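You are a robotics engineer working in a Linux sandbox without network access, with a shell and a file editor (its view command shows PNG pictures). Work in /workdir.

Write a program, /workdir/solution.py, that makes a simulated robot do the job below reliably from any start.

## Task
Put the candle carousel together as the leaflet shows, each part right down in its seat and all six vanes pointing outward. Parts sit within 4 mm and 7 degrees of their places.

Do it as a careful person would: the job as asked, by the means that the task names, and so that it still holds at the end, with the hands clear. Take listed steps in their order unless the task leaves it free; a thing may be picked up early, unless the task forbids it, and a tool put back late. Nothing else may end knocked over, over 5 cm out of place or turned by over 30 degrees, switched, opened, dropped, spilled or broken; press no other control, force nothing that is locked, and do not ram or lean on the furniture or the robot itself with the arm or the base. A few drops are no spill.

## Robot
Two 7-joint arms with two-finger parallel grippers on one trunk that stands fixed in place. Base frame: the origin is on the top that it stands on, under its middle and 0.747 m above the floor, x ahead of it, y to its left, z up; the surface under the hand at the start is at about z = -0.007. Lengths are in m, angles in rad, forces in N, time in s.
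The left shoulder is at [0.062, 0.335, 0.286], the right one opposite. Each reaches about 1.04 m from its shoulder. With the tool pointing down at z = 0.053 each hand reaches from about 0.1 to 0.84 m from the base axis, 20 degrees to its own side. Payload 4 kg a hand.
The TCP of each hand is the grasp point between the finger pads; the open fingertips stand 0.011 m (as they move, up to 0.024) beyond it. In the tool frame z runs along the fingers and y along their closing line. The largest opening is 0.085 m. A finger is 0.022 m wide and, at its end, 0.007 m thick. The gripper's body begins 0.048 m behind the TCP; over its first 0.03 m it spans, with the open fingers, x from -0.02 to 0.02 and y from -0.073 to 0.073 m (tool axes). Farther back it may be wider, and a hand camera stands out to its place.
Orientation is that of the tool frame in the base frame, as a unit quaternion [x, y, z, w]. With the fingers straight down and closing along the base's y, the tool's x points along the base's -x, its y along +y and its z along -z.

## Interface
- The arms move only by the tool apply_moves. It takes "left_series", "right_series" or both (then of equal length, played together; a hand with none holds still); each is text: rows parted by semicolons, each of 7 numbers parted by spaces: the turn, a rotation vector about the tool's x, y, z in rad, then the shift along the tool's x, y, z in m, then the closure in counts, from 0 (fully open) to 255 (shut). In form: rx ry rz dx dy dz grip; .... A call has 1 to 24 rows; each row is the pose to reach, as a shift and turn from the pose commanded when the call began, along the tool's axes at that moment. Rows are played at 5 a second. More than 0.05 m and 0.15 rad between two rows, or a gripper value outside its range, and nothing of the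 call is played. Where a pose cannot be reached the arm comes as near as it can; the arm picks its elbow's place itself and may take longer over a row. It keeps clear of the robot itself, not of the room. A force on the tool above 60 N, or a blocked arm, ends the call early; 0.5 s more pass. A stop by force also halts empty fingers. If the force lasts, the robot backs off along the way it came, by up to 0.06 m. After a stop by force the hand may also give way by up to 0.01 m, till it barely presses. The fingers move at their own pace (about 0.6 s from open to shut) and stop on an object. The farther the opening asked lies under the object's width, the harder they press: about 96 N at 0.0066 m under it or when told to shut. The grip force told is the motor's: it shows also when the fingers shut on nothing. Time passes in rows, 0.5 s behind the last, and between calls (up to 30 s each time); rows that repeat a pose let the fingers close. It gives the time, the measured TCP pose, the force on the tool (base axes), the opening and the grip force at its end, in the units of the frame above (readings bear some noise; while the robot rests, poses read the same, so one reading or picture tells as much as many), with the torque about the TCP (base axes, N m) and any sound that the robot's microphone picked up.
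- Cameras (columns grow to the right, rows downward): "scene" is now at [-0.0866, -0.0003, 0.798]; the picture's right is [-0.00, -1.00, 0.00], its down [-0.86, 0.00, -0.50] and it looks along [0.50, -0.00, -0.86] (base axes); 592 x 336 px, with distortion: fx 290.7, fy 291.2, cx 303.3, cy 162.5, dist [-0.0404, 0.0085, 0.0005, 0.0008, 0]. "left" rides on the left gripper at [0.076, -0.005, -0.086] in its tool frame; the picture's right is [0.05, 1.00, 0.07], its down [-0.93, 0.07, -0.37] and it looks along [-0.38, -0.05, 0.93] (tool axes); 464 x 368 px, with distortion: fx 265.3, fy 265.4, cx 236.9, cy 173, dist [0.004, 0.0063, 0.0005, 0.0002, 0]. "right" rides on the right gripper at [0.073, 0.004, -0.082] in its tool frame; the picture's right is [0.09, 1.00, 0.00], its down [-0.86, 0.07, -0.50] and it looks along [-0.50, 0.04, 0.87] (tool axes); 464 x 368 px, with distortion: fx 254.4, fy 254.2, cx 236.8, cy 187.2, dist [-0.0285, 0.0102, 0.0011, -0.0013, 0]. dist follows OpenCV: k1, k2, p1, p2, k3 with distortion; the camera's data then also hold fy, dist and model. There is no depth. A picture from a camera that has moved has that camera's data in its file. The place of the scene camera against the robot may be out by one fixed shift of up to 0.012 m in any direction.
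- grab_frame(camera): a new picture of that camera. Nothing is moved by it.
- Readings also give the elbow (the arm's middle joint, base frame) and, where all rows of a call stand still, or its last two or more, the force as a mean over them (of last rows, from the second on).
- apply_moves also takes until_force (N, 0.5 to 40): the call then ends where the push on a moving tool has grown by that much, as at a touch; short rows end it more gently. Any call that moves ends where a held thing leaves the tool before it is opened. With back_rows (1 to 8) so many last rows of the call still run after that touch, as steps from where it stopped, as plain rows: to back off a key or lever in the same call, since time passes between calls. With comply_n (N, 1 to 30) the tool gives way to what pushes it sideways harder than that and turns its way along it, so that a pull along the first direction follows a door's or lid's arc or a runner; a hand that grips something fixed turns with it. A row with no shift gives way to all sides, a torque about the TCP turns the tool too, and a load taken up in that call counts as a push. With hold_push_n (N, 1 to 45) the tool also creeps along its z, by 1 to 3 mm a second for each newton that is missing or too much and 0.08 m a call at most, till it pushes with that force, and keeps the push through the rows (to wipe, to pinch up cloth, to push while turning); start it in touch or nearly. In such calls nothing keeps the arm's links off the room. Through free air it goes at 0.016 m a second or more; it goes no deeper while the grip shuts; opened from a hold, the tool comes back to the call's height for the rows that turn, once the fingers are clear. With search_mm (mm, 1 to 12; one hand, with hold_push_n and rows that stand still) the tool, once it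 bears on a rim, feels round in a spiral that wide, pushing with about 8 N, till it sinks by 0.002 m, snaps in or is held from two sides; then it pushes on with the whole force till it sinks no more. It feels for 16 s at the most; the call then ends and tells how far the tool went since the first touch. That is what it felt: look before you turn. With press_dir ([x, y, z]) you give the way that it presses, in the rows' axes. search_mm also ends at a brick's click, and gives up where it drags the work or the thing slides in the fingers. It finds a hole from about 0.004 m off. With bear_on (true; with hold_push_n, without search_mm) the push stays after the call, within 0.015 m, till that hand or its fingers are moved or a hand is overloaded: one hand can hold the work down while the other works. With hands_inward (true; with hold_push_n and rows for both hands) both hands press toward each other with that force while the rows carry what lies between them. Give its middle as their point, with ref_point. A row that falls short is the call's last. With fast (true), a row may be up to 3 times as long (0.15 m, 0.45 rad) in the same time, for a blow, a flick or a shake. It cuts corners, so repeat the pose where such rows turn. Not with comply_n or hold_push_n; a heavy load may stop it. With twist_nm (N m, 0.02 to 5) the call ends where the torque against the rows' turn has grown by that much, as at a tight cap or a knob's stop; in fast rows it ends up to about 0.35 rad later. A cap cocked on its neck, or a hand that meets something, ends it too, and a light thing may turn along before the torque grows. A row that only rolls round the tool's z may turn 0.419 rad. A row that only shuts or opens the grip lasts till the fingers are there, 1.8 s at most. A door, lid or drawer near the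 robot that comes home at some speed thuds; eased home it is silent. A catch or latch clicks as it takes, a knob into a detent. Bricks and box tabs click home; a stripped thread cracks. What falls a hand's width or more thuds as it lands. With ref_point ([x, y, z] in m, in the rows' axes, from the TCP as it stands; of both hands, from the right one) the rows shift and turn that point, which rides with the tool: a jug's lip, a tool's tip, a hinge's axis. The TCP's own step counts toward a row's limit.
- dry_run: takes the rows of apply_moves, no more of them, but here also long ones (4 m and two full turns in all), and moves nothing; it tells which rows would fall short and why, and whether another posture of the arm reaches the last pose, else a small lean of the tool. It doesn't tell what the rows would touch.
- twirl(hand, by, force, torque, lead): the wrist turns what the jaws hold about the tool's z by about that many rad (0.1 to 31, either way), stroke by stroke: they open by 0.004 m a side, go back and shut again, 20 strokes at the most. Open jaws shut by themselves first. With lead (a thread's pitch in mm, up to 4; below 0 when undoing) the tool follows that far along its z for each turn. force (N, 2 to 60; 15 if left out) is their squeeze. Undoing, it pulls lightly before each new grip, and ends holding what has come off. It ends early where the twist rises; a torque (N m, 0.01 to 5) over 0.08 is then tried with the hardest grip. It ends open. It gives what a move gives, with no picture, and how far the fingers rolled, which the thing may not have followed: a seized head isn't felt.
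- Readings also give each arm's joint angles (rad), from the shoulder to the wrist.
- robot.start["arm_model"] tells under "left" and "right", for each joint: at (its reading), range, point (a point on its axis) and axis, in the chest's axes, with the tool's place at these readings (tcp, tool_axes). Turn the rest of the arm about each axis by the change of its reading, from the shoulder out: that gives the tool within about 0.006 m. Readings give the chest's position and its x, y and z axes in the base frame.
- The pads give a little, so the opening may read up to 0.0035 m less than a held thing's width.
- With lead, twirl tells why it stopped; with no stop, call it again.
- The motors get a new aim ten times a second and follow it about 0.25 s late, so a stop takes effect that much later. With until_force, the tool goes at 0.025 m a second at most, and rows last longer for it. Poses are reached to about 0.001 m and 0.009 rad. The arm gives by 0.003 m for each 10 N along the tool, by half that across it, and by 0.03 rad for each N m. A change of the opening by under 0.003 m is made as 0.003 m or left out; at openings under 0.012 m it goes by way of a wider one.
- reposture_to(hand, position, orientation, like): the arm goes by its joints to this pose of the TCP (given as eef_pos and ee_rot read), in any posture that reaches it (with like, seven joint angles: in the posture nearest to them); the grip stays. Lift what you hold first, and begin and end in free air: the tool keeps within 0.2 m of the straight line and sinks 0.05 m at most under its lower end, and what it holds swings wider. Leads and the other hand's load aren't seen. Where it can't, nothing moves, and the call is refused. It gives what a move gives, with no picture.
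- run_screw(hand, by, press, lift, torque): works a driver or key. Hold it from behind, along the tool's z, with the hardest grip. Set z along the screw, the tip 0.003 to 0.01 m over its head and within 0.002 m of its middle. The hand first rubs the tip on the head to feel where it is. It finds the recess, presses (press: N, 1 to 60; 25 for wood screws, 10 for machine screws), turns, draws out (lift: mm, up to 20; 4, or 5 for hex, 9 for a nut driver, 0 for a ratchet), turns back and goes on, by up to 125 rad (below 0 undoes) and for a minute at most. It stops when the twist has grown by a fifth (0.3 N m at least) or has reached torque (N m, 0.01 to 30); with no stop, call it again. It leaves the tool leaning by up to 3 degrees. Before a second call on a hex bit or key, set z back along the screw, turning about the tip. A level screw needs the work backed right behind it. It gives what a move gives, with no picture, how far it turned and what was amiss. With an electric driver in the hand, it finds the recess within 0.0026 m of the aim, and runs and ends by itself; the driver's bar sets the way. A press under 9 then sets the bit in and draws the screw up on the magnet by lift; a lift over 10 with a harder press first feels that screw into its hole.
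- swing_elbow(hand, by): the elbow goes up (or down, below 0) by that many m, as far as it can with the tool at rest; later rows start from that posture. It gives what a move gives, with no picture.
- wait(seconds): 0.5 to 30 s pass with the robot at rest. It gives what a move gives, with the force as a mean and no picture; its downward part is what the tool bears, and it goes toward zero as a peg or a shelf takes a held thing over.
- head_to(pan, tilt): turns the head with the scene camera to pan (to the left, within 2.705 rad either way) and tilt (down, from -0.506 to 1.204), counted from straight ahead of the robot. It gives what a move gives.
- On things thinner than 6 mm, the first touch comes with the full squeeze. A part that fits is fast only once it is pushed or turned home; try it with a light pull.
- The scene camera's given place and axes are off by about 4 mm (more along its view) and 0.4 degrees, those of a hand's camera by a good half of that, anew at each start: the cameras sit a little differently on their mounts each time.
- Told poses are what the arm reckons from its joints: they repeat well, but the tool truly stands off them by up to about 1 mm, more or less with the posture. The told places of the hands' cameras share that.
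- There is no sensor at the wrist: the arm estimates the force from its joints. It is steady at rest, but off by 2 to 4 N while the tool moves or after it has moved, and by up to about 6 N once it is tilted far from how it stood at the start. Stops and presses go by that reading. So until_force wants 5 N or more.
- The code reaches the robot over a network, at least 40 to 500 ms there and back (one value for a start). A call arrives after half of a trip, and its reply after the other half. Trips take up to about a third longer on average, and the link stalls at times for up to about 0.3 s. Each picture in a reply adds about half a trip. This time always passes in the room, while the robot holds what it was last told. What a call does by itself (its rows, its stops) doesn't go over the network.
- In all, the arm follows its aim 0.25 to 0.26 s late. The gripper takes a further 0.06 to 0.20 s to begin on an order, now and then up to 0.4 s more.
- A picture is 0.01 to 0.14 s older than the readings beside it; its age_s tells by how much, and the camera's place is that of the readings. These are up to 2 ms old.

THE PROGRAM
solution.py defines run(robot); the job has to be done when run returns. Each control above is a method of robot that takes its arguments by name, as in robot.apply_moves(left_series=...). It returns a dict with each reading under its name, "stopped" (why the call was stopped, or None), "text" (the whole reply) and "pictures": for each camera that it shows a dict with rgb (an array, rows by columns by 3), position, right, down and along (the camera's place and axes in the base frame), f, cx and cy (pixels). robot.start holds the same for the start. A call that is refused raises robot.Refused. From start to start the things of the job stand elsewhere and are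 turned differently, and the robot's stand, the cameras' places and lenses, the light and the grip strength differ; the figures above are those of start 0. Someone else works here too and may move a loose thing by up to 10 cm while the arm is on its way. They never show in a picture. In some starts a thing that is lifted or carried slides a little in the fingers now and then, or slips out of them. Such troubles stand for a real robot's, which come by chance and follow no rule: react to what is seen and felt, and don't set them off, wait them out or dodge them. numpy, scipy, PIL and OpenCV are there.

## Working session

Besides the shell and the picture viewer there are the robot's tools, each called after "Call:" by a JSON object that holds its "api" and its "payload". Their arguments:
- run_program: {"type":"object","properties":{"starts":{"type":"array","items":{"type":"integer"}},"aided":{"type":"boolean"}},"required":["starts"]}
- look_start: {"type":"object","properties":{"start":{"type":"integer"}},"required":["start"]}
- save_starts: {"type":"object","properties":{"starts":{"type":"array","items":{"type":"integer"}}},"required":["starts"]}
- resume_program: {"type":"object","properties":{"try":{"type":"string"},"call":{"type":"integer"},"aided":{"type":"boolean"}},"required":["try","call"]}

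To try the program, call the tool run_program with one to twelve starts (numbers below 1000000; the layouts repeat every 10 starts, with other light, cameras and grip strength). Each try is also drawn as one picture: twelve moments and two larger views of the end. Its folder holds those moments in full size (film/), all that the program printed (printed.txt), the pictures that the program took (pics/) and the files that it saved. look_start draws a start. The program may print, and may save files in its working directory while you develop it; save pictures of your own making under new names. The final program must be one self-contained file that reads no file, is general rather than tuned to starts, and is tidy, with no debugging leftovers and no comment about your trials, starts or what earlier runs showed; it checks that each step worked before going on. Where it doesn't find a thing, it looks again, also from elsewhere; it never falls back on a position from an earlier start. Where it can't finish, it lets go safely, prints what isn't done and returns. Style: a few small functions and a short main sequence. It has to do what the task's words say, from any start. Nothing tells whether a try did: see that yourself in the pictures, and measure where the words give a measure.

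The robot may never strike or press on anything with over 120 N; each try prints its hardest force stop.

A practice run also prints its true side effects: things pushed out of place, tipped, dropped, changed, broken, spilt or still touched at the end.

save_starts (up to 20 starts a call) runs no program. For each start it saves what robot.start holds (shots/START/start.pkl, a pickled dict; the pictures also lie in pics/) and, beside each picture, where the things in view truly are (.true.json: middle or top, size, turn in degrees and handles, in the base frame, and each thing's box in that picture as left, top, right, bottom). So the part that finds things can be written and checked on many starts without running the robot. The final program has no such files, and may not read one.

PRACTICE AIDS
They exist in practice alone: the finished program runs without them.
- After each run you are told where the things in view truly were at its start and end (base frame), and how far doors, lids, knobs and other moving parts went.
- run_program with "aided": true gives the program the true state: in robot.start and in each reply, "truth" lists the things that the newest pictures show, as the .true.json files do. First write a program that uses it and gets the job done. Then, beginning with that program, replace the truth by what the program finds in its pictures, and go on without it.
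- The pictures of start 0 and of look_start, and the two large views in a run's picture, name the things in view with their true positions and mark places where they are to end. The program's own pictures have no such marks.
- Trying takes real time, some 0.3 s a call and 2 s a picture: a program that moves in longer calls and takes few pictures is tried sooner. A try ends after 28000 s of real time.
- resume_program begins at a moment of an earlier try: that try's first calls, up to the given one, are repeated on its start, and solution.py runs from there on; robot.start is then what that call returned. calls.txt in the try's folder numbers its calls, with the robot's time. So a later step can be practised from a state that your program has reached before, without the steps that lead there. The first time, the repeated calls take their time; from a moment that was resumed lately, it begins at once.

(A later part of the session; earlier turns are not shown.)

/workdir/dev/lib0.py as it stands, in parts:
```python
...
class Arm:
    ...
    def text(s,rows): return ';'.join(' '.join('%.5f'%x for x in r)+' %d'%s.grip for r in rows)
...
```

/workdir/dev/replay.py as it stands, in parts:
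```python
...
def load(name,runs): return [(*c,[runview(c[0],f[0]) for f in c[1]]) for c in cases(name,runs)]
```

```bash
cd /workdir && python - <<'E'
import pickle,glob,numpy as np
pans=[]
for f in sorted(glob.glob('shots/*/start.pkl')):
    s=pickle.load(open(f,'rb'))
    k=[k for k in s if 'head' in k][0]
    pans.append(s[k][0])
print(len(pans),'saved starts, head pan range',min(pans),max(pans))
sh=np.array([0.062,-0.335,0.286])
for n,p in dict(base=[0.235,-1.343,0.016],turntable=[0.271,-1.581,0.073],fir=[0.422,-1.508,0.02],post=[0.128,-1.495,0.06]).items():
    print(n,round(np.linalg.norm(np.array(p)-sh),3))
from PIL import Image
rs=[f'runs/053_start{n}' for n in range(320,330) if n!=322]+['runs/056_start322']
W=Image.new('RGB',(5*400,2*317))
for i,r in enumerate(rs):
    f=sorted(glob.glob(r+'/pics/*_right.png'))[-1]
    W.paste(Image.open(f).resize((400,317)),((i%5)*400,(i//5)*317))
W.save('v/ends053.png')
E
for n in 321 324 325; do echo "== $n"; cat runs/053_start$n/printed.txt; done; cat runs/056_start322/printed.txt; awk 'length>120{print FILENAME": "FNR": "$0}' src/*.py
```

```text
56 saved starts, head pan range -0.641 0.22
base 1.058
turntable 1.281
fir 1.256
post 1.184
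== 321
vane: it slipped out of the fingers
vane: a part had to be laid down anew
vane: a part had to be laid down anew
== 324
vane: a part had to be laid down anew
== 325
fir: the fingers met something on their way down
src/20_models.py: 101:     trunk = Shape([lathe((0, 56), (120, 56)), box((-60, 90), (-38, 38), (90, 190)), box((-120, 15), (-35, 35), (190, 700))])
src/30_vision.py: 194:             edges = view.edginess(view.project(moved(planar(axes, steps) @ carry, self.points)) + self.miss, self.normal)
src/40_search.py: 99:     thickest = body.world(core[(body.shape.distance(core) + 0.05 * np.linalg.norm(core - core.mean(0), axis=1)).argmin()])
src/40_search.py: 133:     print("found", name, *[f"{(b.at / MM).round()}{np.round(b.dbg, 2)}{np.degrees(np.arccos(b.T[2, 2].clip(-1, 1))):.0f}" for b in best[:count + 1]])  # dev
src/50_arm.py: 80:         return View(picture, self.mount, Body(hand_shape(round(self.gap / MM)), camera_pose(picture) @ inv(self.camera)))
src/50_arm.py: 109:                 self.reply = self.robot.reposture_to(hand="right", position=goal[:3, 3].tolist(), like=angles[-1].tolist(),
src/50_arm.py: 133:     robot.apply_moves(left_series=";".join(f"0 0 0 {x * k:.4f} {y * k:.4f} {z * k:.4f} 0" for k in np.linspace(0, 1, 20)))
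src/60_plan.py: 26:     "hub": [Hold((0, 0, 12.4), width, 5, yaw=yaw, roll=roll) for roll in (0, 180) for width, yaw in ((64.2, 0), (55.6, 90))],
src/60_plan.py: 92:         if min(Body(hand_shape(round(hold.width + 3), camera=True), tool).distance(part.shape.marks[::5] * part.size)) > 0:
src/60_plan.py: 113:     return np.vstack([placings([spot + UP * 2 * MM], around(12)) @ resting(part.name, part.size, down) for down in downs])
src/70_job.py: 62:         dev_fit("seated" if least < 0.25 else "carrier", (plain, jumped)[np.argmax(supports)], body.T, views[-1], max(supports), supports[0])  # dev
src/70_job.py: 98:         print("seats", name, round(support, 2), index, (parts[index].T - self.seat_pose(name, index))[:3, 3] / MM)  # dev
src/70_job.py: 124:         """What may be laid on a spot, and how: a part on a better face or ready to be turned, or else its neighbours."""
src/70_job.py: 130:                            if best_plan(part.posed(T), ALL_HOLDS[name], better, self.besides(part), self.table, []).cost < 25]
src/70_job.py: 244:                 support = fit(trial, views, (9, 9, 9, 0, 0, 5), reaches=np.repeat((10, 8, 6, 4, 3, 2), 2), calibrate=True)
src/70_job.py: 273:                 scene.things += find(name, 1.0 if name == "leaflet" else scene.size, spots, views, scene.things, missing)
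src/70_job.py: 323:         arm.follow([axis @ yawed(0.03 * np.sin(k * np.pi / 3), UP * k * 2 * MM) @ inv(axis) @ arm.aim for k in range(1, 13)])
src/70_job.py: 326:             down, up = (self.scene.rack_under(self.load.posed(T), view) for T in (self.home, view.hand.T @ self.in_hand))
```

View /workdir/v/ends053.png

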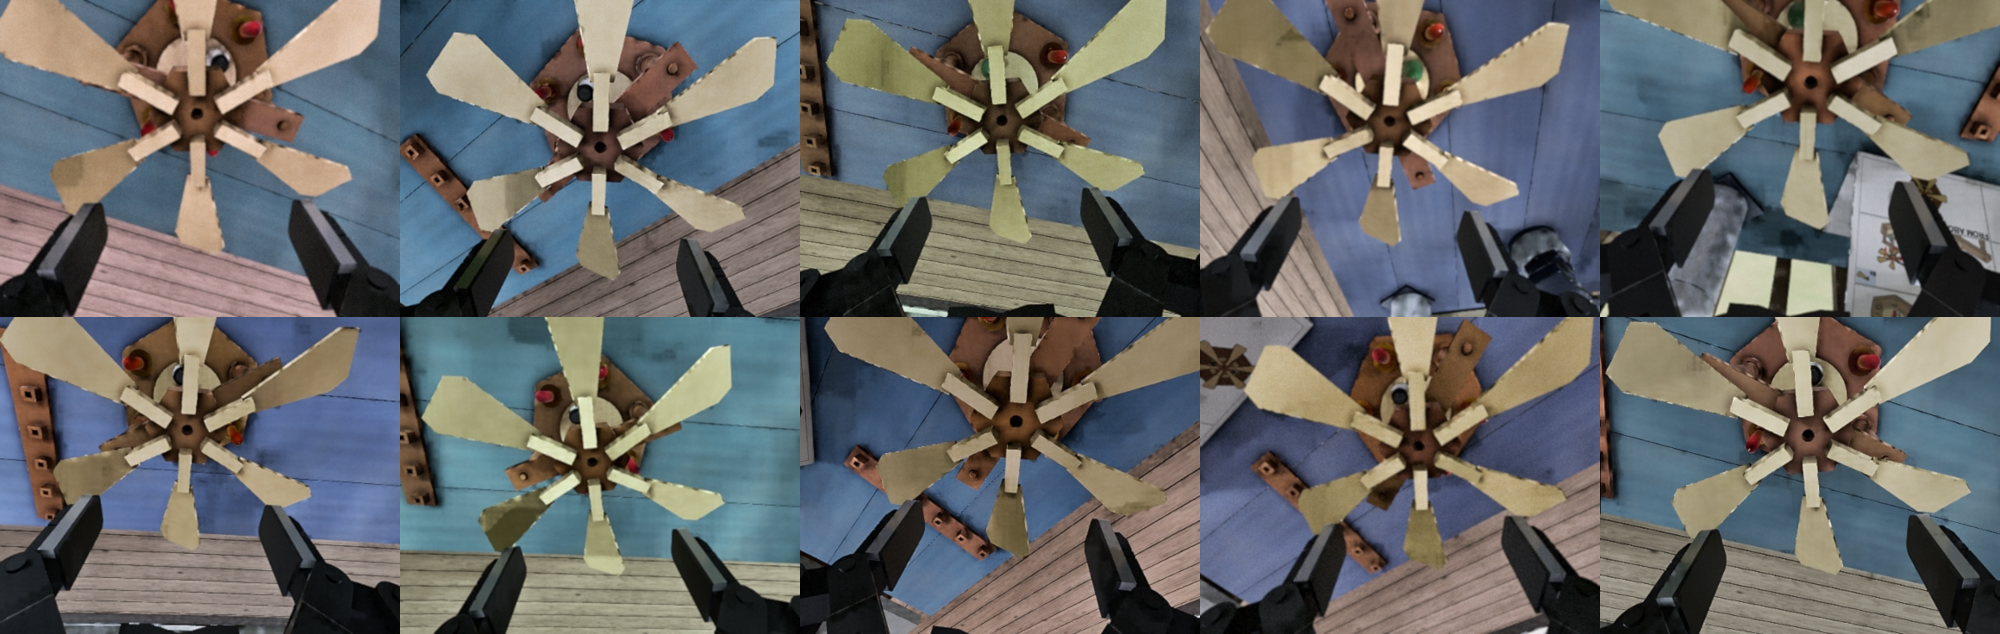

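```bash
cd /workdir && cat src/70_job.py
```

```text
# ---------------------------------------------------------------- what is where

STANDING, FREE = (3, 3, 0.7, 0, 0, 4), (3, 3, 1, 2, 2, 4)

# In the leaflet's order: what carries each part, its seats there (mm), and how far it slides down into them.
Seating = collections.namedtuple("Seating", "carrier seats stroke")
ON_PEGS = Seating("turntable", [pose((x, y, 7.6)) for x, y in PEGS], 9.6)
SEATINGS = {
    "turntable": Seating("base", [pose((0, 0, 20.2))], 20.8),
    "fir": ON_PEGS, "snowman": ON_PEGS,
    "candle": Seating("base", [pose((x, y, 19.2)) for x, y in CUPS], 12.2),
    "post": Seating("base", [pose((x, y, 17.5)) for x, y in SOCKETS], 13.5),
    "beam": Seating("base", [pose((0, 0, 130))], 42.5),
    "hub": Seating("beam", [yawed(a, (0, 0, 23.5)) for a in around(24)[:4]], 19),
    "vane": Seating("hub", [yawed(a) @ pose((19.18, 0, 24.8)) for a in around(6)], 15.5),
}


class Scene:
    """The model of the table: all things on it, and which seat each seated part has."""

    def __init__(self):
        self.things, self.seated, self.size, self.table = fixtures(), {}, 1.0, -0.007

    def named(self, name):
        return [b for b in self.things if b.name == name]

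    def besides(self, body):
        return [b for b in self.things if b is not body]

    def riders(self, body):
        return [b for b in self.seated if SEATINGS[b.name].carrier == body.name]

    def loose(self):
        return [b for b in self.things if b.name in SEATINGS and b not in self.seated]

    def undone(self):
        done = collections.Counter(b.name for b in self.seated)
        return [name for name in SEATINGS for _ in range(KINDS[name].count - done[name])]

    def free_seats(self, name):
        taken = [index for b, index in self.seated.items() if SEATINGS[b.name] is SEATINGS[name]]
        return [index for index in range(len(SEATINGS[name].seats)) if index not in taken]

    def seat_pose(self, name, index):
        seat = SEATINGS[name].seats[index]
        return self.named(SEATINGS[name].carrier)[0].T @ pose(seat[:3, 3] * MM * self.size, turn_of(seat))

    def shift(self, body, T):
        """Moves the model of a body, with all that is seated on it."""
        for part in self.riders(body):
            self.shift(part, T @ inv(body.T) @ part.T)
        body.T = T

    def measure(self, body, views, least=0.25):
        """Corrects the pose of the base or of a seated part; tells whether it is there."""
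        others, plain = self.besides(body), body.posed(body.T)
        jumped = nudged(plain, nearest(views, body), others)
        play = (2, 2, 0.5, 1, 1, 3) if body.name in ("hub", "vane") else STANDING
        supports = [fit(b, views, play, others, reaches=(4, 3, 3, 2, 2, 2)) - doubt
                    for b, doubt in ((plain, 0), (jumped, 0.08))]
        dev_fit("seated" if least < 0.25 else "carrier", (plain, jumped)[np.argmax(supports)], body.T, views[-1], max(supports), supports[0])  # dev
        if max(supports) <= least:
            return False
        best = (plain, jumped)[np.argmax(supports)]
        if body.name == "turntable":
            best.T = spun(body.posed(unspun(best.T, body.T)), nearest(views, body), others)
            dev_fit("pegs", body.posed(best.T), body.T, views[-1], 0, 0)  # dev
        self.shift(body, best.T)
        return True

    def trace_hub(self, hub, view):
        """Finds how the hub has turned, and which of its holes have the vanes."""
        self.shift(hub, spun(hub, view, self.besides(hub)))
        if self.riders(hub):
            vanes = np.vstack([hub.local(b.world(b.shape.marks)) for b in self.riders(hub)])
            poses = hub.T @ spins(6)
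            self.shift(hub, poses[share([tint(view, "pale")], moved(poses, vanes)).argmax()])

    def trace_base(self, base, spots, views):
        """Finds the base again after it was moved, with all that is seated on it."""
        start, trials = base.T, []
        rough = next(guesses(base.posed(pose()), spots, [tint(v, "wood") for v in views], 1), start)
        for turn in np.radians(range(-80, 90, 20)):
            self.shift(base, yawed(yaw_of(start) + turn, rough[:3, 3]))
            trial = nudged(base, nearest(views, base), self.besides(base), stride=3)
            trials.append((fit(trial, views, STANDING, self.besides(base)), trial.T))
        print("trace", rough[:3, 3], np.round([t[0] for t in trials], 2))  # dev
        self.shift(base, max(trials, key=lambda t: t[0])[1])
        if not self.measure(base, views, least=0.3):
            self.shift(base, start)
            raise Trouble("the base is not found")

    def search_seats(self, name, views):
        """Looks for a part that has dropped into a seat; unless it is right down, it counts as loose."""
        parts = {i: Body(SHAPES[name], self.seat_pose(name, i), self.size, name) for i in self.free_seats(name)}
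        support, index = max((fit(part, views, (2, 2, 6, 3, 3, 3), self.things), i) for i, part in parts.items())
        print("seats", name, round(support, 2), index, (parts[index].T - self.seat_pose(name, index))[:3, 3] / MM)  # dev
        if support > 0.3:
            self.things.append(parts[index])
            if np.linalg.norm(parts[index].at - self.seat_pose(name, index)[:3, 3]) < 3 * MM:
                self.seated[parts[index]] = index

    def resemblance(self, body, view):
        return likeness(body, [tint(view, KINDS[body.name].colour, self.besides(body))])

    def measure_loose(self, part, views):
        before = part.T
        support = fit(part, views, FREE if part.name == "vane" and not racked(part) else STANDING, self.things)
        like = self.resemblance(part, views[-1])
        dev_fit("approach", part, before, views[-1], support, like)  # dev
        least = max(0.5 - like, 0.35 * (part.name == "vane"))
        check(like > 0.05 and support > least, f"the {part.name} is not where it was seen")
        if KINDS[part.name].symmetry == 36:
            part.T = unspun(part.T, before)

    def rack_under(self, vane, view):
        """How well the view bears out a rack with the vane in one of its sockets."""
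        level = yawed(yaw_of(vane.T), vane.at)
        racks = [Body(SHAPES["rack"], level @ pose(np.array([0, y, -22.4]) * MM * self.size), self.size) for y in SLOTS]
        return max(fit(rack, [view], (1, 1, 0.2, 1, 0.2, 2), [vane], level, (9, 7, 6, 4, 3, 2, 2)) for rack in racks)

    def detours(self, parts, spot):
        """What may be laid on a spot, and how: a part on a better face or ready to be turned, or else its neighbours."""
        name, middle = parts[0].name, parts[0].middle[None]
        better = layings(parts[0], spot, LAYINGS.get(name, [-UP]))
        yield parts, better
        for part in parts:
            yield [part], [T for T in layings(part, spot, [(1, 0, 0) if name == "hub" else -part.T[2, :3]])
                           if best_plan(part.posed(T), ALL_HOLDS[name], better, self.besides(part), self.table, []).cost < 25]
        room = {b: b.distance(middle)[0] - 0.7 * (b.top - self.table) for b in self.loose() if b not in parts}
        for other in sorted((b for b in room if room[b] < 0.04), key=room.get):
            yield [other], layings(other, spot - UP * 2 * MM, [-other.T[2, :3]])

    def missed_in(self, view):
        """The loose parts that the view should show and does not."""
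        near = [b for b in self.loose() if np.linalg.norm((b.at - view.hand.at)[:2]) < 0.2]
        clear = [b for b in near if view.shows(b.world(b.shape.cloud(-1, 0)), self.besides(b)).mean() > 0.7]
        return [b for b in clear if self.resemblance(b, view) < 0.05 and fit(b.posed(b.T), [view], STANDING) < 0.25]


# ---------------------------------------------------------------- the job

# The camera's places for a look over the table.
SURVEY = [(0.45, -0.42), (0.68, -0.4), (0.68, -0.17), (0.48, -0.18), (0.42, 0.06), (0.24, 0.14), (0.22, -0.1)]

# For each attempt at a part, how far the camera's places are shifted for another look.
RETRIES = [(0, 0), (0, 0)] + [(-0.05, 0.05), (0, -0.06), (-0.06, -0.03), (0, 0.06), (0, 0)] * 2

# Offsets (mm) at which a part that has landed on a rim is tried again; the first is along the camera's view.
PROBES = [(0, 0), (1.2, 0), (-1.2, 0), (2.4, 0), (-2.4, 0), (0, 1.2), (0, -1.2)]


class Job:
    """Takes the parts to their seats. `load` is the part in the hand, `in_hand` its pose in the tool frame."""

    def __init__(self, robot):
        self.arm, self.scene = Arm(robot), Scene()
        self.load, self.failed, self.wary = None, [], True

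    def above_all(self, T):
        """The pose raised until the hand and its load pass over every part, and straightened as the wrist needs."""
        top = max([self.scene.table + 0.16] + [b.top for b in self.scene.seated])
        points = hand_shape(0, camera=True).corners
        if self.load:
            points = np.vstack([points, moved(self.in_hand, self.load.shape.corners * self.load.size)])
        for leaned in (straightened(T, share) for share in np.linspace(0, 1, 11)):
            over = within_reach(raised(leaned, max(0, top + 0.035 - moved(leaned, points)[:, 2].min())))
            if joints(over[None])[0, 5] < 1.88:
                break
        return over

    def rise(self):
        self.arm.move(within_reach(raised(self.above_all(self.arm.aim), 0.06)))

    def watch(self, stopped):
        self.feel_load()
        check(not stopped, "the hand met something on its way")

    def cross_to(self, goal):
        """Goes up and across until the hand is over a pose, or as near to that as it can."""
        arm = self.arm
        for go, T in ((arm.move, arm.aim), (functools.partial(arm.swing, lifted=self.above_all), goal)):
            if apart(self.above_all(T), arm.aim) > 0.01:
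                self.watch(go(self.above_all(T)))

    def travel(self, goal):
        """Goes up, across and down to a pose."""
        self.cross_to(goal)
        check(apart(self.above_all(goal), self.arm.T) < 0.02, "the hand does not get over its goal")
        self.watch(self.arm.move(goal, step=0.012))
        check(apart(goal, self.arm.T) < 0.02, "the hand does not get down to its goal")

    def gripping(self):
        return self.arm.gap > 0.6 * self.hold.width * MM

    def feel_load(self):
        if self.load and not self.gripping():
            self.load = None
            raise Trouble("it slipped out of the fingers")

    def look(self):
        """A new view, which also tells how the load now sits in the hand."""
        self.feel_load()
        view = self.arm.look()
        if self.load:
            self.load.T = self.tracker.locate(view)
            self.in_hand, view.held = inv(view.hand.T) @ self.load.T, [self.load.posed(self.load.T)]
            dev_save("in hand", self.load)  # dev
        return view

    def look_around(self):
        """A new view, in which the parts nearby must still be in their places."""
        view = self.look()
        print(*[f"MISSED {b.name} p{DEV['n']}" for b in self.scene.missed_in(view)])  # dev
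        check(self.load or not self.wary or not self.scene.missed_in(view), "a part has been moved")
        return view

    def look_down_at(self, goal):
        """A view from travelling height over the goal, with the fingers straight down."""
        self.cross_to(straightened(goal, 1))
        return self.look_around()

    def survey(self, offset):
        arm, views = self.arm, []
        self.rise()
        if not self.load:
            arm.jaws(0.085)
        for x, y in np.add(SURVEY, offset):
            self.cross_to(arm.overlooking(x, y))
            views.append(self.look())
        return views

    def calibrate(self, base):
        """Measures the parts' size, the table's height and the camera's mount on close views of the base."""
        views, trials = [], []
        for twist, pitch, height in ((-1.4, 0.5, 0.11), (-0.1, 0.1, 0.2), (1.1, -0.15, 0.15), (2.3, 0.5, 0.11)):
            self.travel(yawed(twist, base.at + UP * height) @ FINGERS_DOWN @ pose(turn=(0, pitch, 0)))
            views.append(self.look())
        for turn in around(6)[:3]:
            trial = base.posed(base.T @ yawed(turn))
            fit(trial, views, (9, 9, 3, 0, 0, 9), reaches=range(24, 8, -2))
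            for _ in range(3):
                support = fit(trial, views, (9, 9, 9, 0, 0, 5), reaches=np.repeat((10, 8, 6, 4, 3, 2), 2), calibrate=True)
                trials.append((support, trial.posed(trial.T), self.arm.mount.copy()))
                self.arm.mount[:] = np.eye(4)
        support, base, mount = max(trials, key=lambda t: t[0])
        print("calibrated", np.round([t[0] for t in trials], 2), round(base.size, 3), base.at / MM)  # dev
        check(support > 0.45, "the base is not where it was seen")
        self.scene.size, self.scene.table, self.arm.mount[:] = base.size, base.at[2], mount
        self.scene.things.append(base)

    def take_stock(self, offset):
        """Looks over the whole table and finds the base and all that is loose."""
        scene, views = self.scene, self.survey(offset)
        spots = table_spots(views, scene.table)
        if not scene.named("base"):
            found = find("base", scene.size, spots, views, fixtures())
            check(found, "the base is not found")
            self.calibrate(found[0])
            spots[:, 2] = scene.table
        elif not scene.measure(scene.named("base")[0], views, least=0.3):
            scene.trace_base(scene.named("base")[0], spots, views)
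        for hub in set(scene.named("hub")) & set(scene.seated):
            if not scene.measure(hub, views, least=0.3):
                scene.trace_hub(hub, nearest(views, hub))
        scene.things = [b for b in scene.things if b in scene.seated or b is self.load or b.name in ("robot", "base")]
        if not self.load:
            scene.search_seats(scene.undone()[0], views)
        for name, kind in KINDS.items():
            missing = kind.count - len(scene.named(name))
            if missing > 0:
                scene.things += find(name, 1.0 if name == "leaflet" else scene.size, spots, views, scene.things, missing)
        for part in scene.loose():
            if part.name == "hub" and part is not self.load:
                part.T = right_way_up(part, views, scene.besides(part))
            elif part.name == "vane" and part is not self.load:
                part.T = tumbled(part, views, scene.besides(part), scene.table)

    def choose(self, parts, holds, goals):
        """The best plan for any of the parts; one on its side goes first, as it needs most room at its seat."""
        plans = [best_plan(b, holds, goals, self.scene.besides(b), self.scene.table, self.failed) for b in parts]
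        print("  plan", np.round([p.cost for p in plans], 1))  # dev
        return min((p for p in plans if p.part), key=lambda p: p.cost + 25 * abs(p.part.T[2, 2]), default=None)

    def reach_for(self, plan):
        """Brings the open fingers around the part, measuring it on the way."""
        arm, scene, part = self.arm, self.scene, plan.part
        goal = part.T @ plan.tool
        self.failed.append(goal)
        views = [self.look_down_at(goal)]
        scene.measure_loose(part, views)
        arm.closure = int(255 * (1 - (plan.hold.width * part.size + plan.hold.gape) / 85.2))
        self.travel(pose(way_out(goal) * (part.top + 0.045 - goal[2, 3])) @ part.T @ plan.tool)
        scene.measure_loose(part, views + [self.look_around()])
        goal = part.T @ plan.tool
        check(not arm.move(goal, until_force=6), "the fingers met something on their way down")
        check(apart(goal, arm.T) < 2.5 * MM, "the hand does not reach it")

    def grip(self, plan):
        """Shuts the fingers, measures how the part sits in them, and lifts it."""
        arm, part, width = self.arm, plan.part, plan.hold.width * MM * plan.part.size
        arm.jaws(0)
        print("  gap", arm.gap, round(width, 4), plan.hold)  # dev
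        if abs(arm.gap - width) > 3.5 * MM:
            arm.jaws(max(arm.gap, width) + 0.012)
            raise Trouble("the fingers did not get it")
        view = arm.look()
        side = view.hand.T[:3, 1]
        part.T = pose(side * (side @ (view.hand.T - part.T @ plan.tool)[:3, 3])) @ part.T
        before = part.T  # dev
        others = self.scene.besides(part)
        fit(part, [view], (0.7, 0.3, 0.4, 0.3, 0.3, 0.7), others, view.hand.T @ pose(UP * 0.01), reaches=(4, 3, 2, 2))
        dev_fit("gripped", part, before, view, 0, 0, arm.T)  # dev
        self.load, self.in_hand, self.home = part, inv(view.hand.T) @ part.T, part.T
        self.tracker, self.hold = Tracker(part, view, others), plan.hold
        self.lift()
        self.failed.pop()

    def lift(self):
        """Raises the load, twisting it slightly to and fro so that a vane comes out of the rack."""
        arm, axis = self.arm, pose(self.load.at)
        arm.follow([axis @ yawed(0.03 * np.sin(k * np.pi / 3), UP * k * 2 * MM) @ inv(axis) @ arm.aim for k in range(1, 13)])
        if racked(self.load):
            view = arm.look()
            down, up = (self.scene.rack_under(self.load.posed(T), view) for T in (self.home, view.hand.T @ self.in_hand))
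            print("  RACK", round(down, 2), round(up, 2))  # dev
            if up > down + 0.1:
                arm.move(self.carrying(self.home), until_force=7)
                self.let_go()
                raise Trouble("the rack came up with it")

    def pick(self, name):
        """Takes up a part for one of its free seats or, if no grasp suits any, to lay it down anew."""
        scene, free = self.scene, self.scene.free_seats(name)
        parts = [b for b in scene.loose() if b.name == name]
        check(parts, "none is found")
        plan = self.choose(parts, HOLDS[name], [scene.seat_pose(name, i) for i in free])
        if not plan:
            return self.pick_to_lay_down(parts)
        self.reach_for(plan)
        self.grip(plan)
        self.seat, self.spin = free[plan.goal], plan.spin

    def pick_to_lay_down(self, parts):
        """Takes up one of the parts, or what is in their way, to lay it in a free spot."""
        spot = free_spot(self.survey((0, 0)), self.scene.table, self.scene.things)
        for some, homes in self.scene.detours(parts, spot):
            plan = len(homes) and self.choose(some, ALL_HOLDS[some[0].name], homes)
            if plan:
                self.reach_for(plan)
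                self.grip(plan)
                self.seat, self.home = None, homes[plan.goal] @ plan.spin
                return
        raise Trouble("there is no room to take it")

    def carrying(self, T, height=0.0):
        """The tool pose that holds the load at some height over a pose."""
        return raised(T, height) @ inv(self.in_hand)

    def push(self, seat):
        """Lowers the load gently, and firmly on the last bit; tells how far above the seat it stops."""
        heights = np.arange((self.arm.aim @ self.in_hand - seat)[2, 3], 3 * MM, -MM)
        self.arm.follow([self.carrying(seat, height) for height in (*heights, -7 * MM)], until_force=7)
        self.feel_load()
        return (self.arm.T @ self.in_hand - seat)[2, 3]

    def sink(self, seat):
        """Lowers the load into a seat, feeling around wherever it lands on a rim; tells if it got there."""
        arm, level, turn = self.arm, np.inf, 0
        while turn < len(PROBES):
            aim = pose(moved(yawed(yaw_of(arm.aim)), np.r_[PROBES[turn], 0] * MM)) @ seat
            if turn:
                arm.follow([raised(arm.aim, 3 * MM), self.carrying(aim, level + 3 * MM)])
            short = self.push(aim)
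            print("  PUSH", self.load.name, turn, ((arm.T @ self.in_hand - seat)[:3, 3] / MM).round(1))  # dev
            if short < 3 * MM:
                return short > -4.5 * MM
            if short < level - 2 * MM:
                seat, level, turn = aim, short, 0
            turn += 1
        return level < 5 * MM

    def let_go(self):
        """Leaves the load where it is, and feels whether the fingers are empty."""
        arm, part, self.load = self.arm, self.load, None
        arm.jaws(arm.gap + self.hold.slack * MM)
        arm.move(pose(way_out(arm.aim) * 0.03) @ arm.aim, step=0.01)
        arm.move(self.above_all(arm.aim))
        arm.jaws(0)
        if self.gripping():
            self.load = part
            self.scene.seated.pop(part, None)
            raise Trouble("it clung to a finger")
        arm.jaws(0.085)

    def set_down(self):
        self.travel(self.carrying(self.home, 0.035))
        self.arm.move(self.carrying(self.home), until_force=7)
        self.let_go()

    def put_back(self):
        """Sets the load down, so that another grasp is tried next."""
        if self.seat is not None:
            self.failed.append(self.carrying(self.target()))
        self.set_down()

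    def target(self):
        return self.scene.seat_pose(self.load.name, self.seat) @ self.spin

    def line_up(self, carrier, height):
        """Measures the load and what will carry it in one view, and holds the load over its seat."""
        for _ in range(4):
            self.scene.measure(carrier, [self.look()])
            before = self.arm.aim
            self.arm.move(self.carrying(self.target(), height), until_force=7)
            if apart(before, self.arm.aim) < 1.5 * MM:
                return

    def place(self):
        if self.seat is None:
            self.set_down()
            raise Trouble("a part had to be laid down anew")
        scene, seating = self.scene, SEATINGS[self.load.name]
        stroke = seating.stroke * MM * scene.size
        view = self.look_down_at(self.carrying(self.target()))
        for name in dict.fromkeys(["base", seating.carrier]):
            check(scene.measure(scene.named(name)[0], [view]), f"the {name} is not where it was seen")
        self.travel(self.carrying(self.target(), stroke + 0.03))
        for _ in range(3):
            self.line_up(scene.named(seating.carrier)[0], stroke + 0.006)
            if self.sink(self.target()):
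                self.load.T, scene.seated[self.load] = self.target(), self.seat
                return self.let_go()
            self.arm.move(raised(self.arm.aim, stroke + 0.02), step=0.008)
        self.put_back()
        raise Trouble("it does not go down into its seat")

    def confirm(self, part):
        """Looks whether the part has stayed in its seat, if need be from other sides."""
        for twist in (yaw_of(self.arm.aim), 0, -1.3, 1.3):
            view = self.look_down_at(yawed(twist, self.arm.aim[:3, 3]) @ FINGERS_DOWN)
            if self.scene.measure(part, [view], least=0.2):
                return
        del self.scene.seated[part]
        raise Trouble("it did not stay in its seat")

    def mount(self, name):
        """Seats one part; after any trouble it looks over the table anew and tries again."""
        count = len(self.scene.seated)
        for attempt, offset in enumerate(RETRIES):
            print("==", name, self.arm.reply["clock"])  # dev
            try:
                self.wary = not attempt
                if self.load and attempt % 3 == 2:
                    self.put_back()
                if attempt or not self.scene.named("base"):
                    self.take_stock(offset)
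                if len(self.scene.seated) > count:
                    return
                if not self.load:
                    self.pick(name)
                part = self.load
                self.place()
                self.wary = False
                return self.confirm(part)
            except (Trouble, ValueError, self.arm.robot.Refused) as trouble:
                print(f"{name}: {trouble}")
        raise Trouble(f"the {name} could not be seated")

    def withdraw(self):
        """Sets down what the hand still holds and takes the hand aside."""
        if self.load:
            with contextlib.suppress(Trouble):
                self.set_down()
        self.rise()
        self.arm.look()  # dev
        with contextlib.suppress(Trouble):
            self.cross_to(self.arm.overlooking(*SURVEY[0]))


def run(robot):
    park_left_hand(robot)
    job = Job(robot)
    try:
        for name in job.scene.undone():
            job.mount(name)
    except Trouble as trouble:
        print(f"Stopped: {trouble}. Not in place: {', '.join(job.scene.undone())}.")
    job.withdraw()
```

```bash
cd /workdir && sed -n 20,100p runs/053_start325/calls.txt | cut -c1-110 | paste - - - - | cut -c1-260; cat dev/raw.py
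```

```text
20 47.4 s grab_frame	21 49.0 s apply_moves	22 54.8 s reposture_to	23 55.9 s apply_moves
24 56.1 s grab_frame	25 57.1 s apply_moves	26 61.5 s reposture_to	27 63.4 s apply_moves
28 63.5 s grab_frame	29 64.9 s apply_moves	30 71.3 s reposture_to	31 74.0 s apply_moves
32 74.2 s grab_frame	33 105.7 s apply_moves	34 118.1 s reposture_to	35 118.3 s grab_frame
36 121.3 s reposture_to	37 122.4 s apply_moves	38 122.6 s grab_frame	39 127.0 s apply_moves
40 128.2 s apply_moves	41 128.4 s grab_frame	42 131.8 s apply_moves	43 133.6 s apply_moves
44 137.8 s reposture_to	45 138.0 s grab_frame	46 140.8 s reposture_to	47 143.6 s apply_moves
48 143.8 s grab_frame	49 146.3 s apply_moves	50 146.5 s grab_frame	51 148.3 s apply_moves
52 153.4 s apply_moves	53 155.3 s apply_moves	54 156.6 s apply_moves	55 157.9 s apply_moves
56 159.0 s apply_moves	57 160.3 s apply_moves	58 162.0 s apply_moves	59 163.9 s reposture_to
60 164.1 s grab_frame	61 169.5 s reposture_to	62 169.7 s grab_frame	63 172.8 s reposture_to
64 175.9 s apply_moves	65 176.0 s grab_frame	66 180.3 s apply_moves	67 182.6 s apply_moves
68 183.8 s apply_moves	69 188.4 s reposture_to	70 188.6 s grab_frame	71 191.0 s reposture_to
72 191.2 s grab_frame	73 193.3 s reposture_to	74 193.4 s grab_frame	75 195.8 s reposture_to
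76 196.0 s grab_frame	77 198.2 s reposture_to	78 198.4 s grab_frame	79 200.3 s reposture_to
80 200.5 s grab_frame	81 202.9 s reposture_to	82 203.2 s grab_frame	83 236.4 s reposture_to
84 236.6 s grab_frame	85 238.9 s reposture_to	86 242.0 s apply_moves	87 242.2 s grab_frame
88 246.2 s apply_moves	89 248.0 s apply_moves	90 248.2 s grab_frame	91 251.5 s apply_moves
92 253.3 s apply_moves	93 256.8 s reposture_to	94 257.0 s grab_frame	95 260.1 s reposture_to
96 263.2 s apply_moves	97 263.3 s grab_frame	98 266.4 s apply_moves	99 266.6 s grab_frame
100 268.3 s apply_moves			
# usage: raw.py RUN cols k x0,y0,x1,y1 n n n
import sys,pickle,glob,cv2,numpy as np
run,cols,k,crop=sys.argv[1:5]; c=list(map(int,crop.split(','))); ims=[]; cols=int(cols)
for n in sys.argv[5:]:
    r=run
    if ':' in n: r,n=n.split(':')
    im=pickle.load(open(glob.glob(f'runs/{r}*/')[0]+'p%03d.pkl'%int(n),'rb'))['picture']['rgb']
    im=cv2.resize(np.ascontiguousarray(np.uint8(im)[c[1]:c[3],c[0]:c[2],::-1]),None,fx=float(k),fy=float(k),interpolation=cv2.INTER_CUBIC); cv2.putText(im,n,(3,16),0,.6,(0,255,255),2); ims.append(im)
while len(ims)%cols: ims.append(ims[0]*0)
cv2.imwrite('v/s.png',np.vstack([np.hstack(ims[i:i+cols]) for i in range(0,len(ims),cols)]))
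```

```bash
cd /workdir && ls runs/053_start325/pics/*.png | sed -n 18,36p | xargs -n1 basename | tr '\n' ' '; python - <<'E'
import glob,json
from PIL import Image,ImageDraw
fs=sorted(glob.glob('runs/053_start325/pics/*_right.png'))
fs=[f for f in fs if 61<=int(f.split('/')[-1][:3])<=68 or 85<=int(f.split('/')[-1][:3])<=93]
W=Image.new('RGB',(3*464,2*368))
for i,f in enumerate(fs[:6]):
    im=Image.open(f).convert('RGB'); ImageDraw.Draw(im).text((3,3),f[-13:],fill='yellow'); W.paste(im,((i%3)*464,(i//3)*368))
    j=json.load(open(f[:-3]+'json')); print(f[-13:],j['position'],j['along'],j['right'])
W.save('v/s.png')
E
cat src/50_arm.py
```

```text
058_right.png 061_right.png 064_right.png 076_right.png 078_right.png 082_right.png 088_right.png 090_right.png 093_right.png 095_right.png 097_right.png 099_right.png 101_right.png 104_right.png 107_right.png 110_right.png 115_right.png 118_right.png 121_right.png 061_right.png [0.4289, -0.1226, 0.2381] [-0.6867, -0.3428, -0.6411] [0.4932, -0.8675, -0.0646]
064_right.png [0.4284, -0.1229, 0.2141] [-0.6866, -0.3428, -0.6411] [0.4931, -0.8676, -0.0643]
088_right.png [0.4498, -0.4199, 0.48] [-0.0012, 0.0029, -1.0] [-0.221, -0.9753, -0.0025]
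090_right.png [0.6798, -0.3991, 0.48] [0.0005, -0.0002, -1.0] [-0.1107, -0.9938, 0.0001]
093_right.png [0.6796, -0.1691, 0.4795] [-0.0017, 0.0025, -1.0] [0.253, -0.9674, -0.0028]
# ---------------------------------------------------------------- the arm

SHOULDER = np.array([0.06, -0.33, 0.286])
UPPER_ARM, FOREARM, WRIST_TO_TCP = 0.421, 0.314, 0.31
FINGERS_DOWN = pose(turn=(np.pi, 0, 0))


def wrist_of(poses):
    return poses[..., :3, 3] - WRIST_TO_TCP * poses[..., :3, 2] - SHOULDER


def within_reach(poses):
    """The poses, drawn in on their level as far as the arm needs it."""
    wrist, poses = wrist_of(poses), poses.copy()
    level, most = wrist * [1, 1, 0], np.sqrt(np.maximum(0.71 ** 2 - wrist[..., 2:] ** 2, 0.04))
    poses[..., :3, 3] -= unit(level) * np.maximum(np.linalg.norm(level, axis=-1, keepdims=True) - most, 0)
    return poses


def straightened(T, share):
    """The tool pose with its fingers turned by a share of the way to pointing straight down."""
    return pose(T[:3, 3], share * turn_of(aligning(T[:3, 2], -UP))) @ pose(turn=turn_of(T))


def joints(poses):
    """For each tool pose, the joint angles that reach it with the elbow up."""
    wrist = wrist_of(poses)
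    span, bearing = np.linalg.norm(wrist, axis=1), np.arctan2(wrist[:, 1], wrist[:, 0])
    elbow = np.arccos(np.clip((span ** 2 - UPPER_ARM ** 2 - FOREARM ** 2) / (2 * UPPER_ARM * FOREARM), -1, 1))
    shoulder = np.arccos(wrist[:, 2] / span) - np.arctan2(np.sin(elbow), UPPER_ARM / FOREARM + np.cos(elbow))
    tool = Rotation.from_euler("ZY", np.c_[bearing, shoulder + elbow]).inv().as_matrix() @ poses[:, :3, :3]
    roll = np.arctan(tool[:, 1, 2] / (tool[:, 0, 2] + 1e-9))
    tool = Rotation.from_rotvec(-roll[:, None] * UP).as_matrix() @ tool
    bend, twist = np.arctan2(tool[:, 0, 2], tool[:, 2, 2]), np.arctan2(tool[:, 1, 0], -tool[:, 1, 1])
    return np.c_[bearing, shoulder, 0 * roll, elbow, -roll, bend, twist]


def tool_pose(angles):
    """The tool pose at these joint angles."""
    (bearing, shoulder, _, elbow, roll, bend, twist), T = angles, pose(SHOULDER)
    for turn, lean, length in ((bearing, shoulder, UPPER_ARM), (0, elbow, FOREARM), (-roll, bend, WRIST_TO_TCP)):
        T = T @ yawed(turn) @ pose(turn=(0, lean, 0)) @ pose(UP * length)
    return T @ yawed(np.pi - twist)


def strain(poses):
    """For each tool pose, a cost that grows steeply near the limits of the arm."""
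    span, (bend, twist) = np.linalg.norm(wrist_of(poses), axis=1), abs(joints(poses)[:, 5:]).T
    excess = [(span - 0.7) / 0.012, (0.3 - span) / 0.02, (bend - 1.85) / 0.12, (twist - 2.8) / 0.2, twist / 8]
    return (np.maximum(excess, 0) ** 2).sum(0) + 200 * ((span > 0.732) | (span < 0.25) | (bend > 2.03))


def forearm_points(poses):
    """For each tool pose, points on the lower half of the forearm."""
    bearing, shoulder, _, elbow = joints(poses).T[:4]
    turns = Rotation.from_euler("ZY", np.c_[bearing, shoulder + elbow]).as_matrix()
    points = lathe(*[(z, 50) for z in range(-160, 41, 20)], sides=12) * MM
    return points @ turns.transpose(0, 2, 1) + (wrist_of(poses) + SHOULDER)[:, None]


class Arm:
    """The right arm. `aim` is the pose commanded last, `T` the measured one."""

    def __init__(self, robot):
        self.robot, self.reply, self.closure, self.mount = robot, robot.start, 0, np.eye(4)
        self.aim = self.T
        self.camera = inv(self.T) @ camera_pose(robot.start["pictures"]["right"])

    @property
    def T(self):
        return pose(self.reply["right_eef_pos"], Rotation.from_quat(self.reply["right_ee_rot"]).as_rotvec())

    @property
    def gap(self):
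        return self.reply["right_finger_gap"]

    def look(self):
        picture = self.robot.grab_frame(camera="right")["pictures"]["right"]
        dev_picture(self, picture)  # dev
        return View(picture, self.mount, Body(hand_shape(round(self.gap / MM)), camera_pose(picture) @ inv(self.camera)))

    def follow(self, path, **options):
        """Plays poses as rows; gives the reason if the robot stopped on the way."""
        for first in range(0, len(path), 22):
            rows = [inv(self.aim) @ T for T in path[first:first + 22]]
            series = ";".join(" ".join(f"{v:.5f}" for v in (*turn_of(r), *r[:3, 3])) + f" {self.closure}" for r in rows)
            self.reply = self.robot.apply_moves(right_series=series, **options)
            self.aim = self.aim @ rows[-1]
            dev_move(self, options)  # dev
            if self.reply["stopped"] or "out of reach" in self.reply["text"] or apart(self.aim, self.T) > 5 * MM:
                self.aim = self.T
                return self.reply["stopped"]

    def move(self, goal, step=0.04, **options):
        way = inv(self.aim) @ goal
        count = 1 + int(max(np.linalg.norm(way[:3, 3]) / step, np.linalg.norm(turn_of(way)) / 0.14))
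        shares = np.arange(1, count + 1) / count
        return self.follow([self.aim @ pose(way[:3, 3] * k, turn_of(way) * k) for k in shares], **options)

    def swing(self, goal, lifted, splits=3):
        """Goes by the joints into the posture with the elbow up, in stages if it would dip or is refused.

        `lifted` raises a pose to a safe height.
        """
        angles = np.linspace(*joints(np.array([self.aim, goal])).clip(-3, 3), 5)
        way = [tool_pose(a) for a in angles[1:-1]]
        if all((lifted(T) - T)[2, 3] < 0.012 for T in way):
            with contextlib.suppress(self.robot.Refused):
                self.reply = self.robot.reposture_to(hand="right", position=goal[:3, 3].tolist(), like=angles[-1].tolist(),
                                                     orientation=Rotation.from_matrix(goal[:3, :3]).as_quat().tolist())
                self.aim = self.T if self.reply["stopped"] else goal
                dev_move(self, "swing")  # dev
                return self.reply["stopped"]
            print("REFUSED", splits, joints(goal[None]))  # dev
        if not splits:
            return self.move(goal)
        halfway = lifted(raised(way[1], max(self.aim[2, 3], goal[2, 3]) + 0.02 - way[1][2, 3]))
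        return self.swing(halfway, lifted, splits - 1) or self.swing(goal, lifted, splits - 1)

    def jaws(self, gap):
        self.closure = int(np.clip(255 * (1 - gap / 0.0852), 0, 255))
        self.follow([self.aim])

    def overlooking(self, x, y):
        """The tool pose from which the camera looks straight down on a place, with the picture's top outward."""
        bearing = np.arctan2(y - SHOULDER[1], x - SHOULDER[0])
        return yawed(bearing - np.pi / 2, (x, y, 0.48)) @ FINGERS_DOWN @ inv(self.camera)


def park_left_hand(robot):
    start = Rotation.from_quat(robot.start["left_ee_rot"])
    x, y, z = start.inv().apply(np.subtract((0.35, 0.55, 0.35), robot.start["left_eef_pos"]))
    robot.apply_moves(left_series=";".join(f"0 0 0 {x * k:.4f} {y * k:.4f} {z * k:.4f} 0" for k in np.linspace(0, 1, 20)))
```

View /workdir/v/s.png

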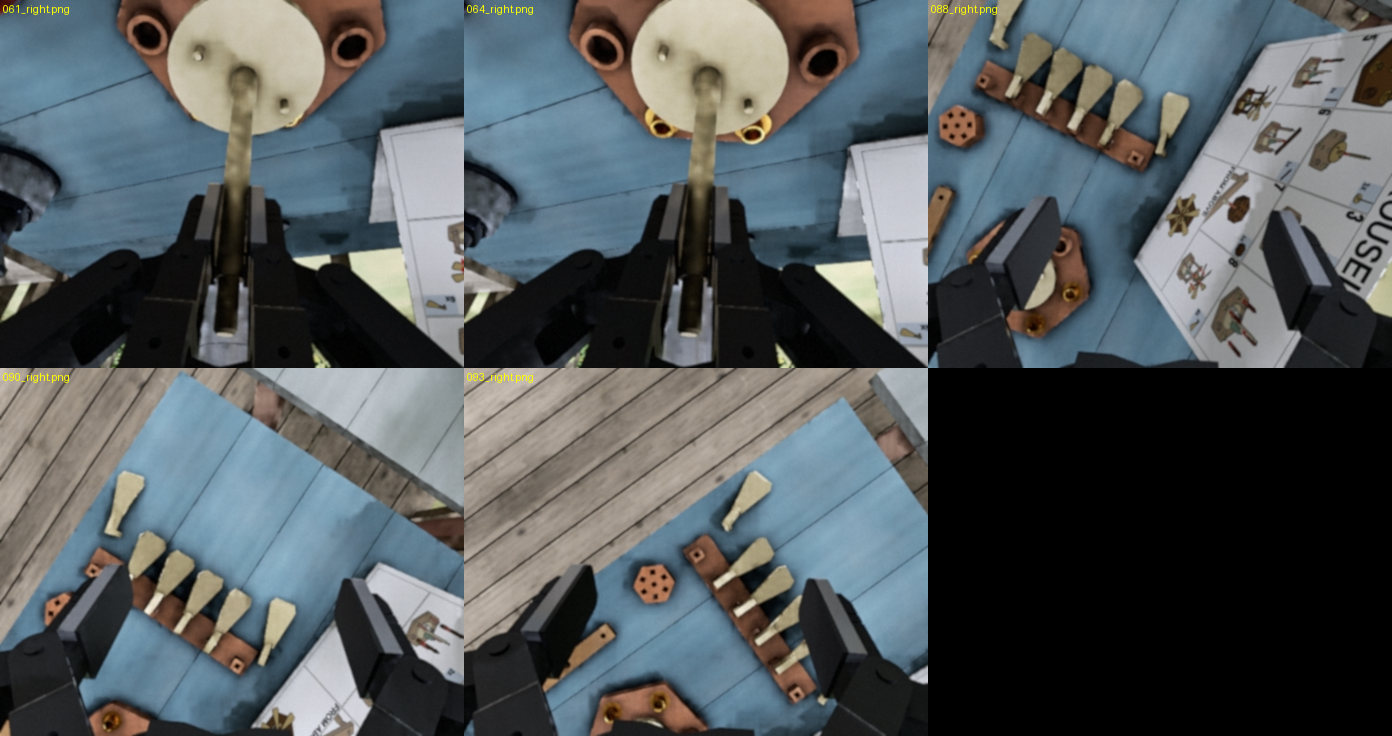

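```bash
cd /workdir && python - <<'E'
import glob,json
from PIL import Image,ImageDraw
fs=[f'runs/053_start325/pics/{n:03d}_right.png' for n in (76,78,82,104,107,110)]
W=Image.new('RGB',(3*464,2*368))
for i,f in enumerate(fs[:6]):
    im=Image.open(f).convert('RGB'); ImageDraw.Draw(im).text((3,3),f[-13:],fill='yellow'); W.paste(im,((i%3)*464,(i//3)*368))
    j=json.load(open(f[:-3]+'json')); print(f[-13:],j['position'],j['along'],j['right'])
W.save('v/s.png')
E
```

```text
076_right.png [0.4082, -0.1346, 0.3128] [-0.4548, -0.2199, -0.8631] [0.5107, -0.8582, -0.0504]
078_right.png [0.1199, 0.1407, 0.3101] [-0.3741, -0.3448, -0.8608] [0.7397, -0.6708, -0.0528]
082_right.png [0.1444, 0.1643, 0.112] [-0.6719, -0.6576, -0.3408] [0.7144, -0.6969, -0.0638]
104_right.png [0.0281, 0.1546, 0.3104] [0.1703, -0.4722, -0.8649] [0.9055, 0.4213, -0.0517]
107_right.png [0.0182, 0.176, 0.149] [0.275, -0.716, -0.6416] [0.9113, 0.4069, -0.0635]
110_right.png [0.0188, 0.1751, 0.071] [0.2751, -0.7159, -0.6417] [0.9113, 0.4067, -0.0631]
```

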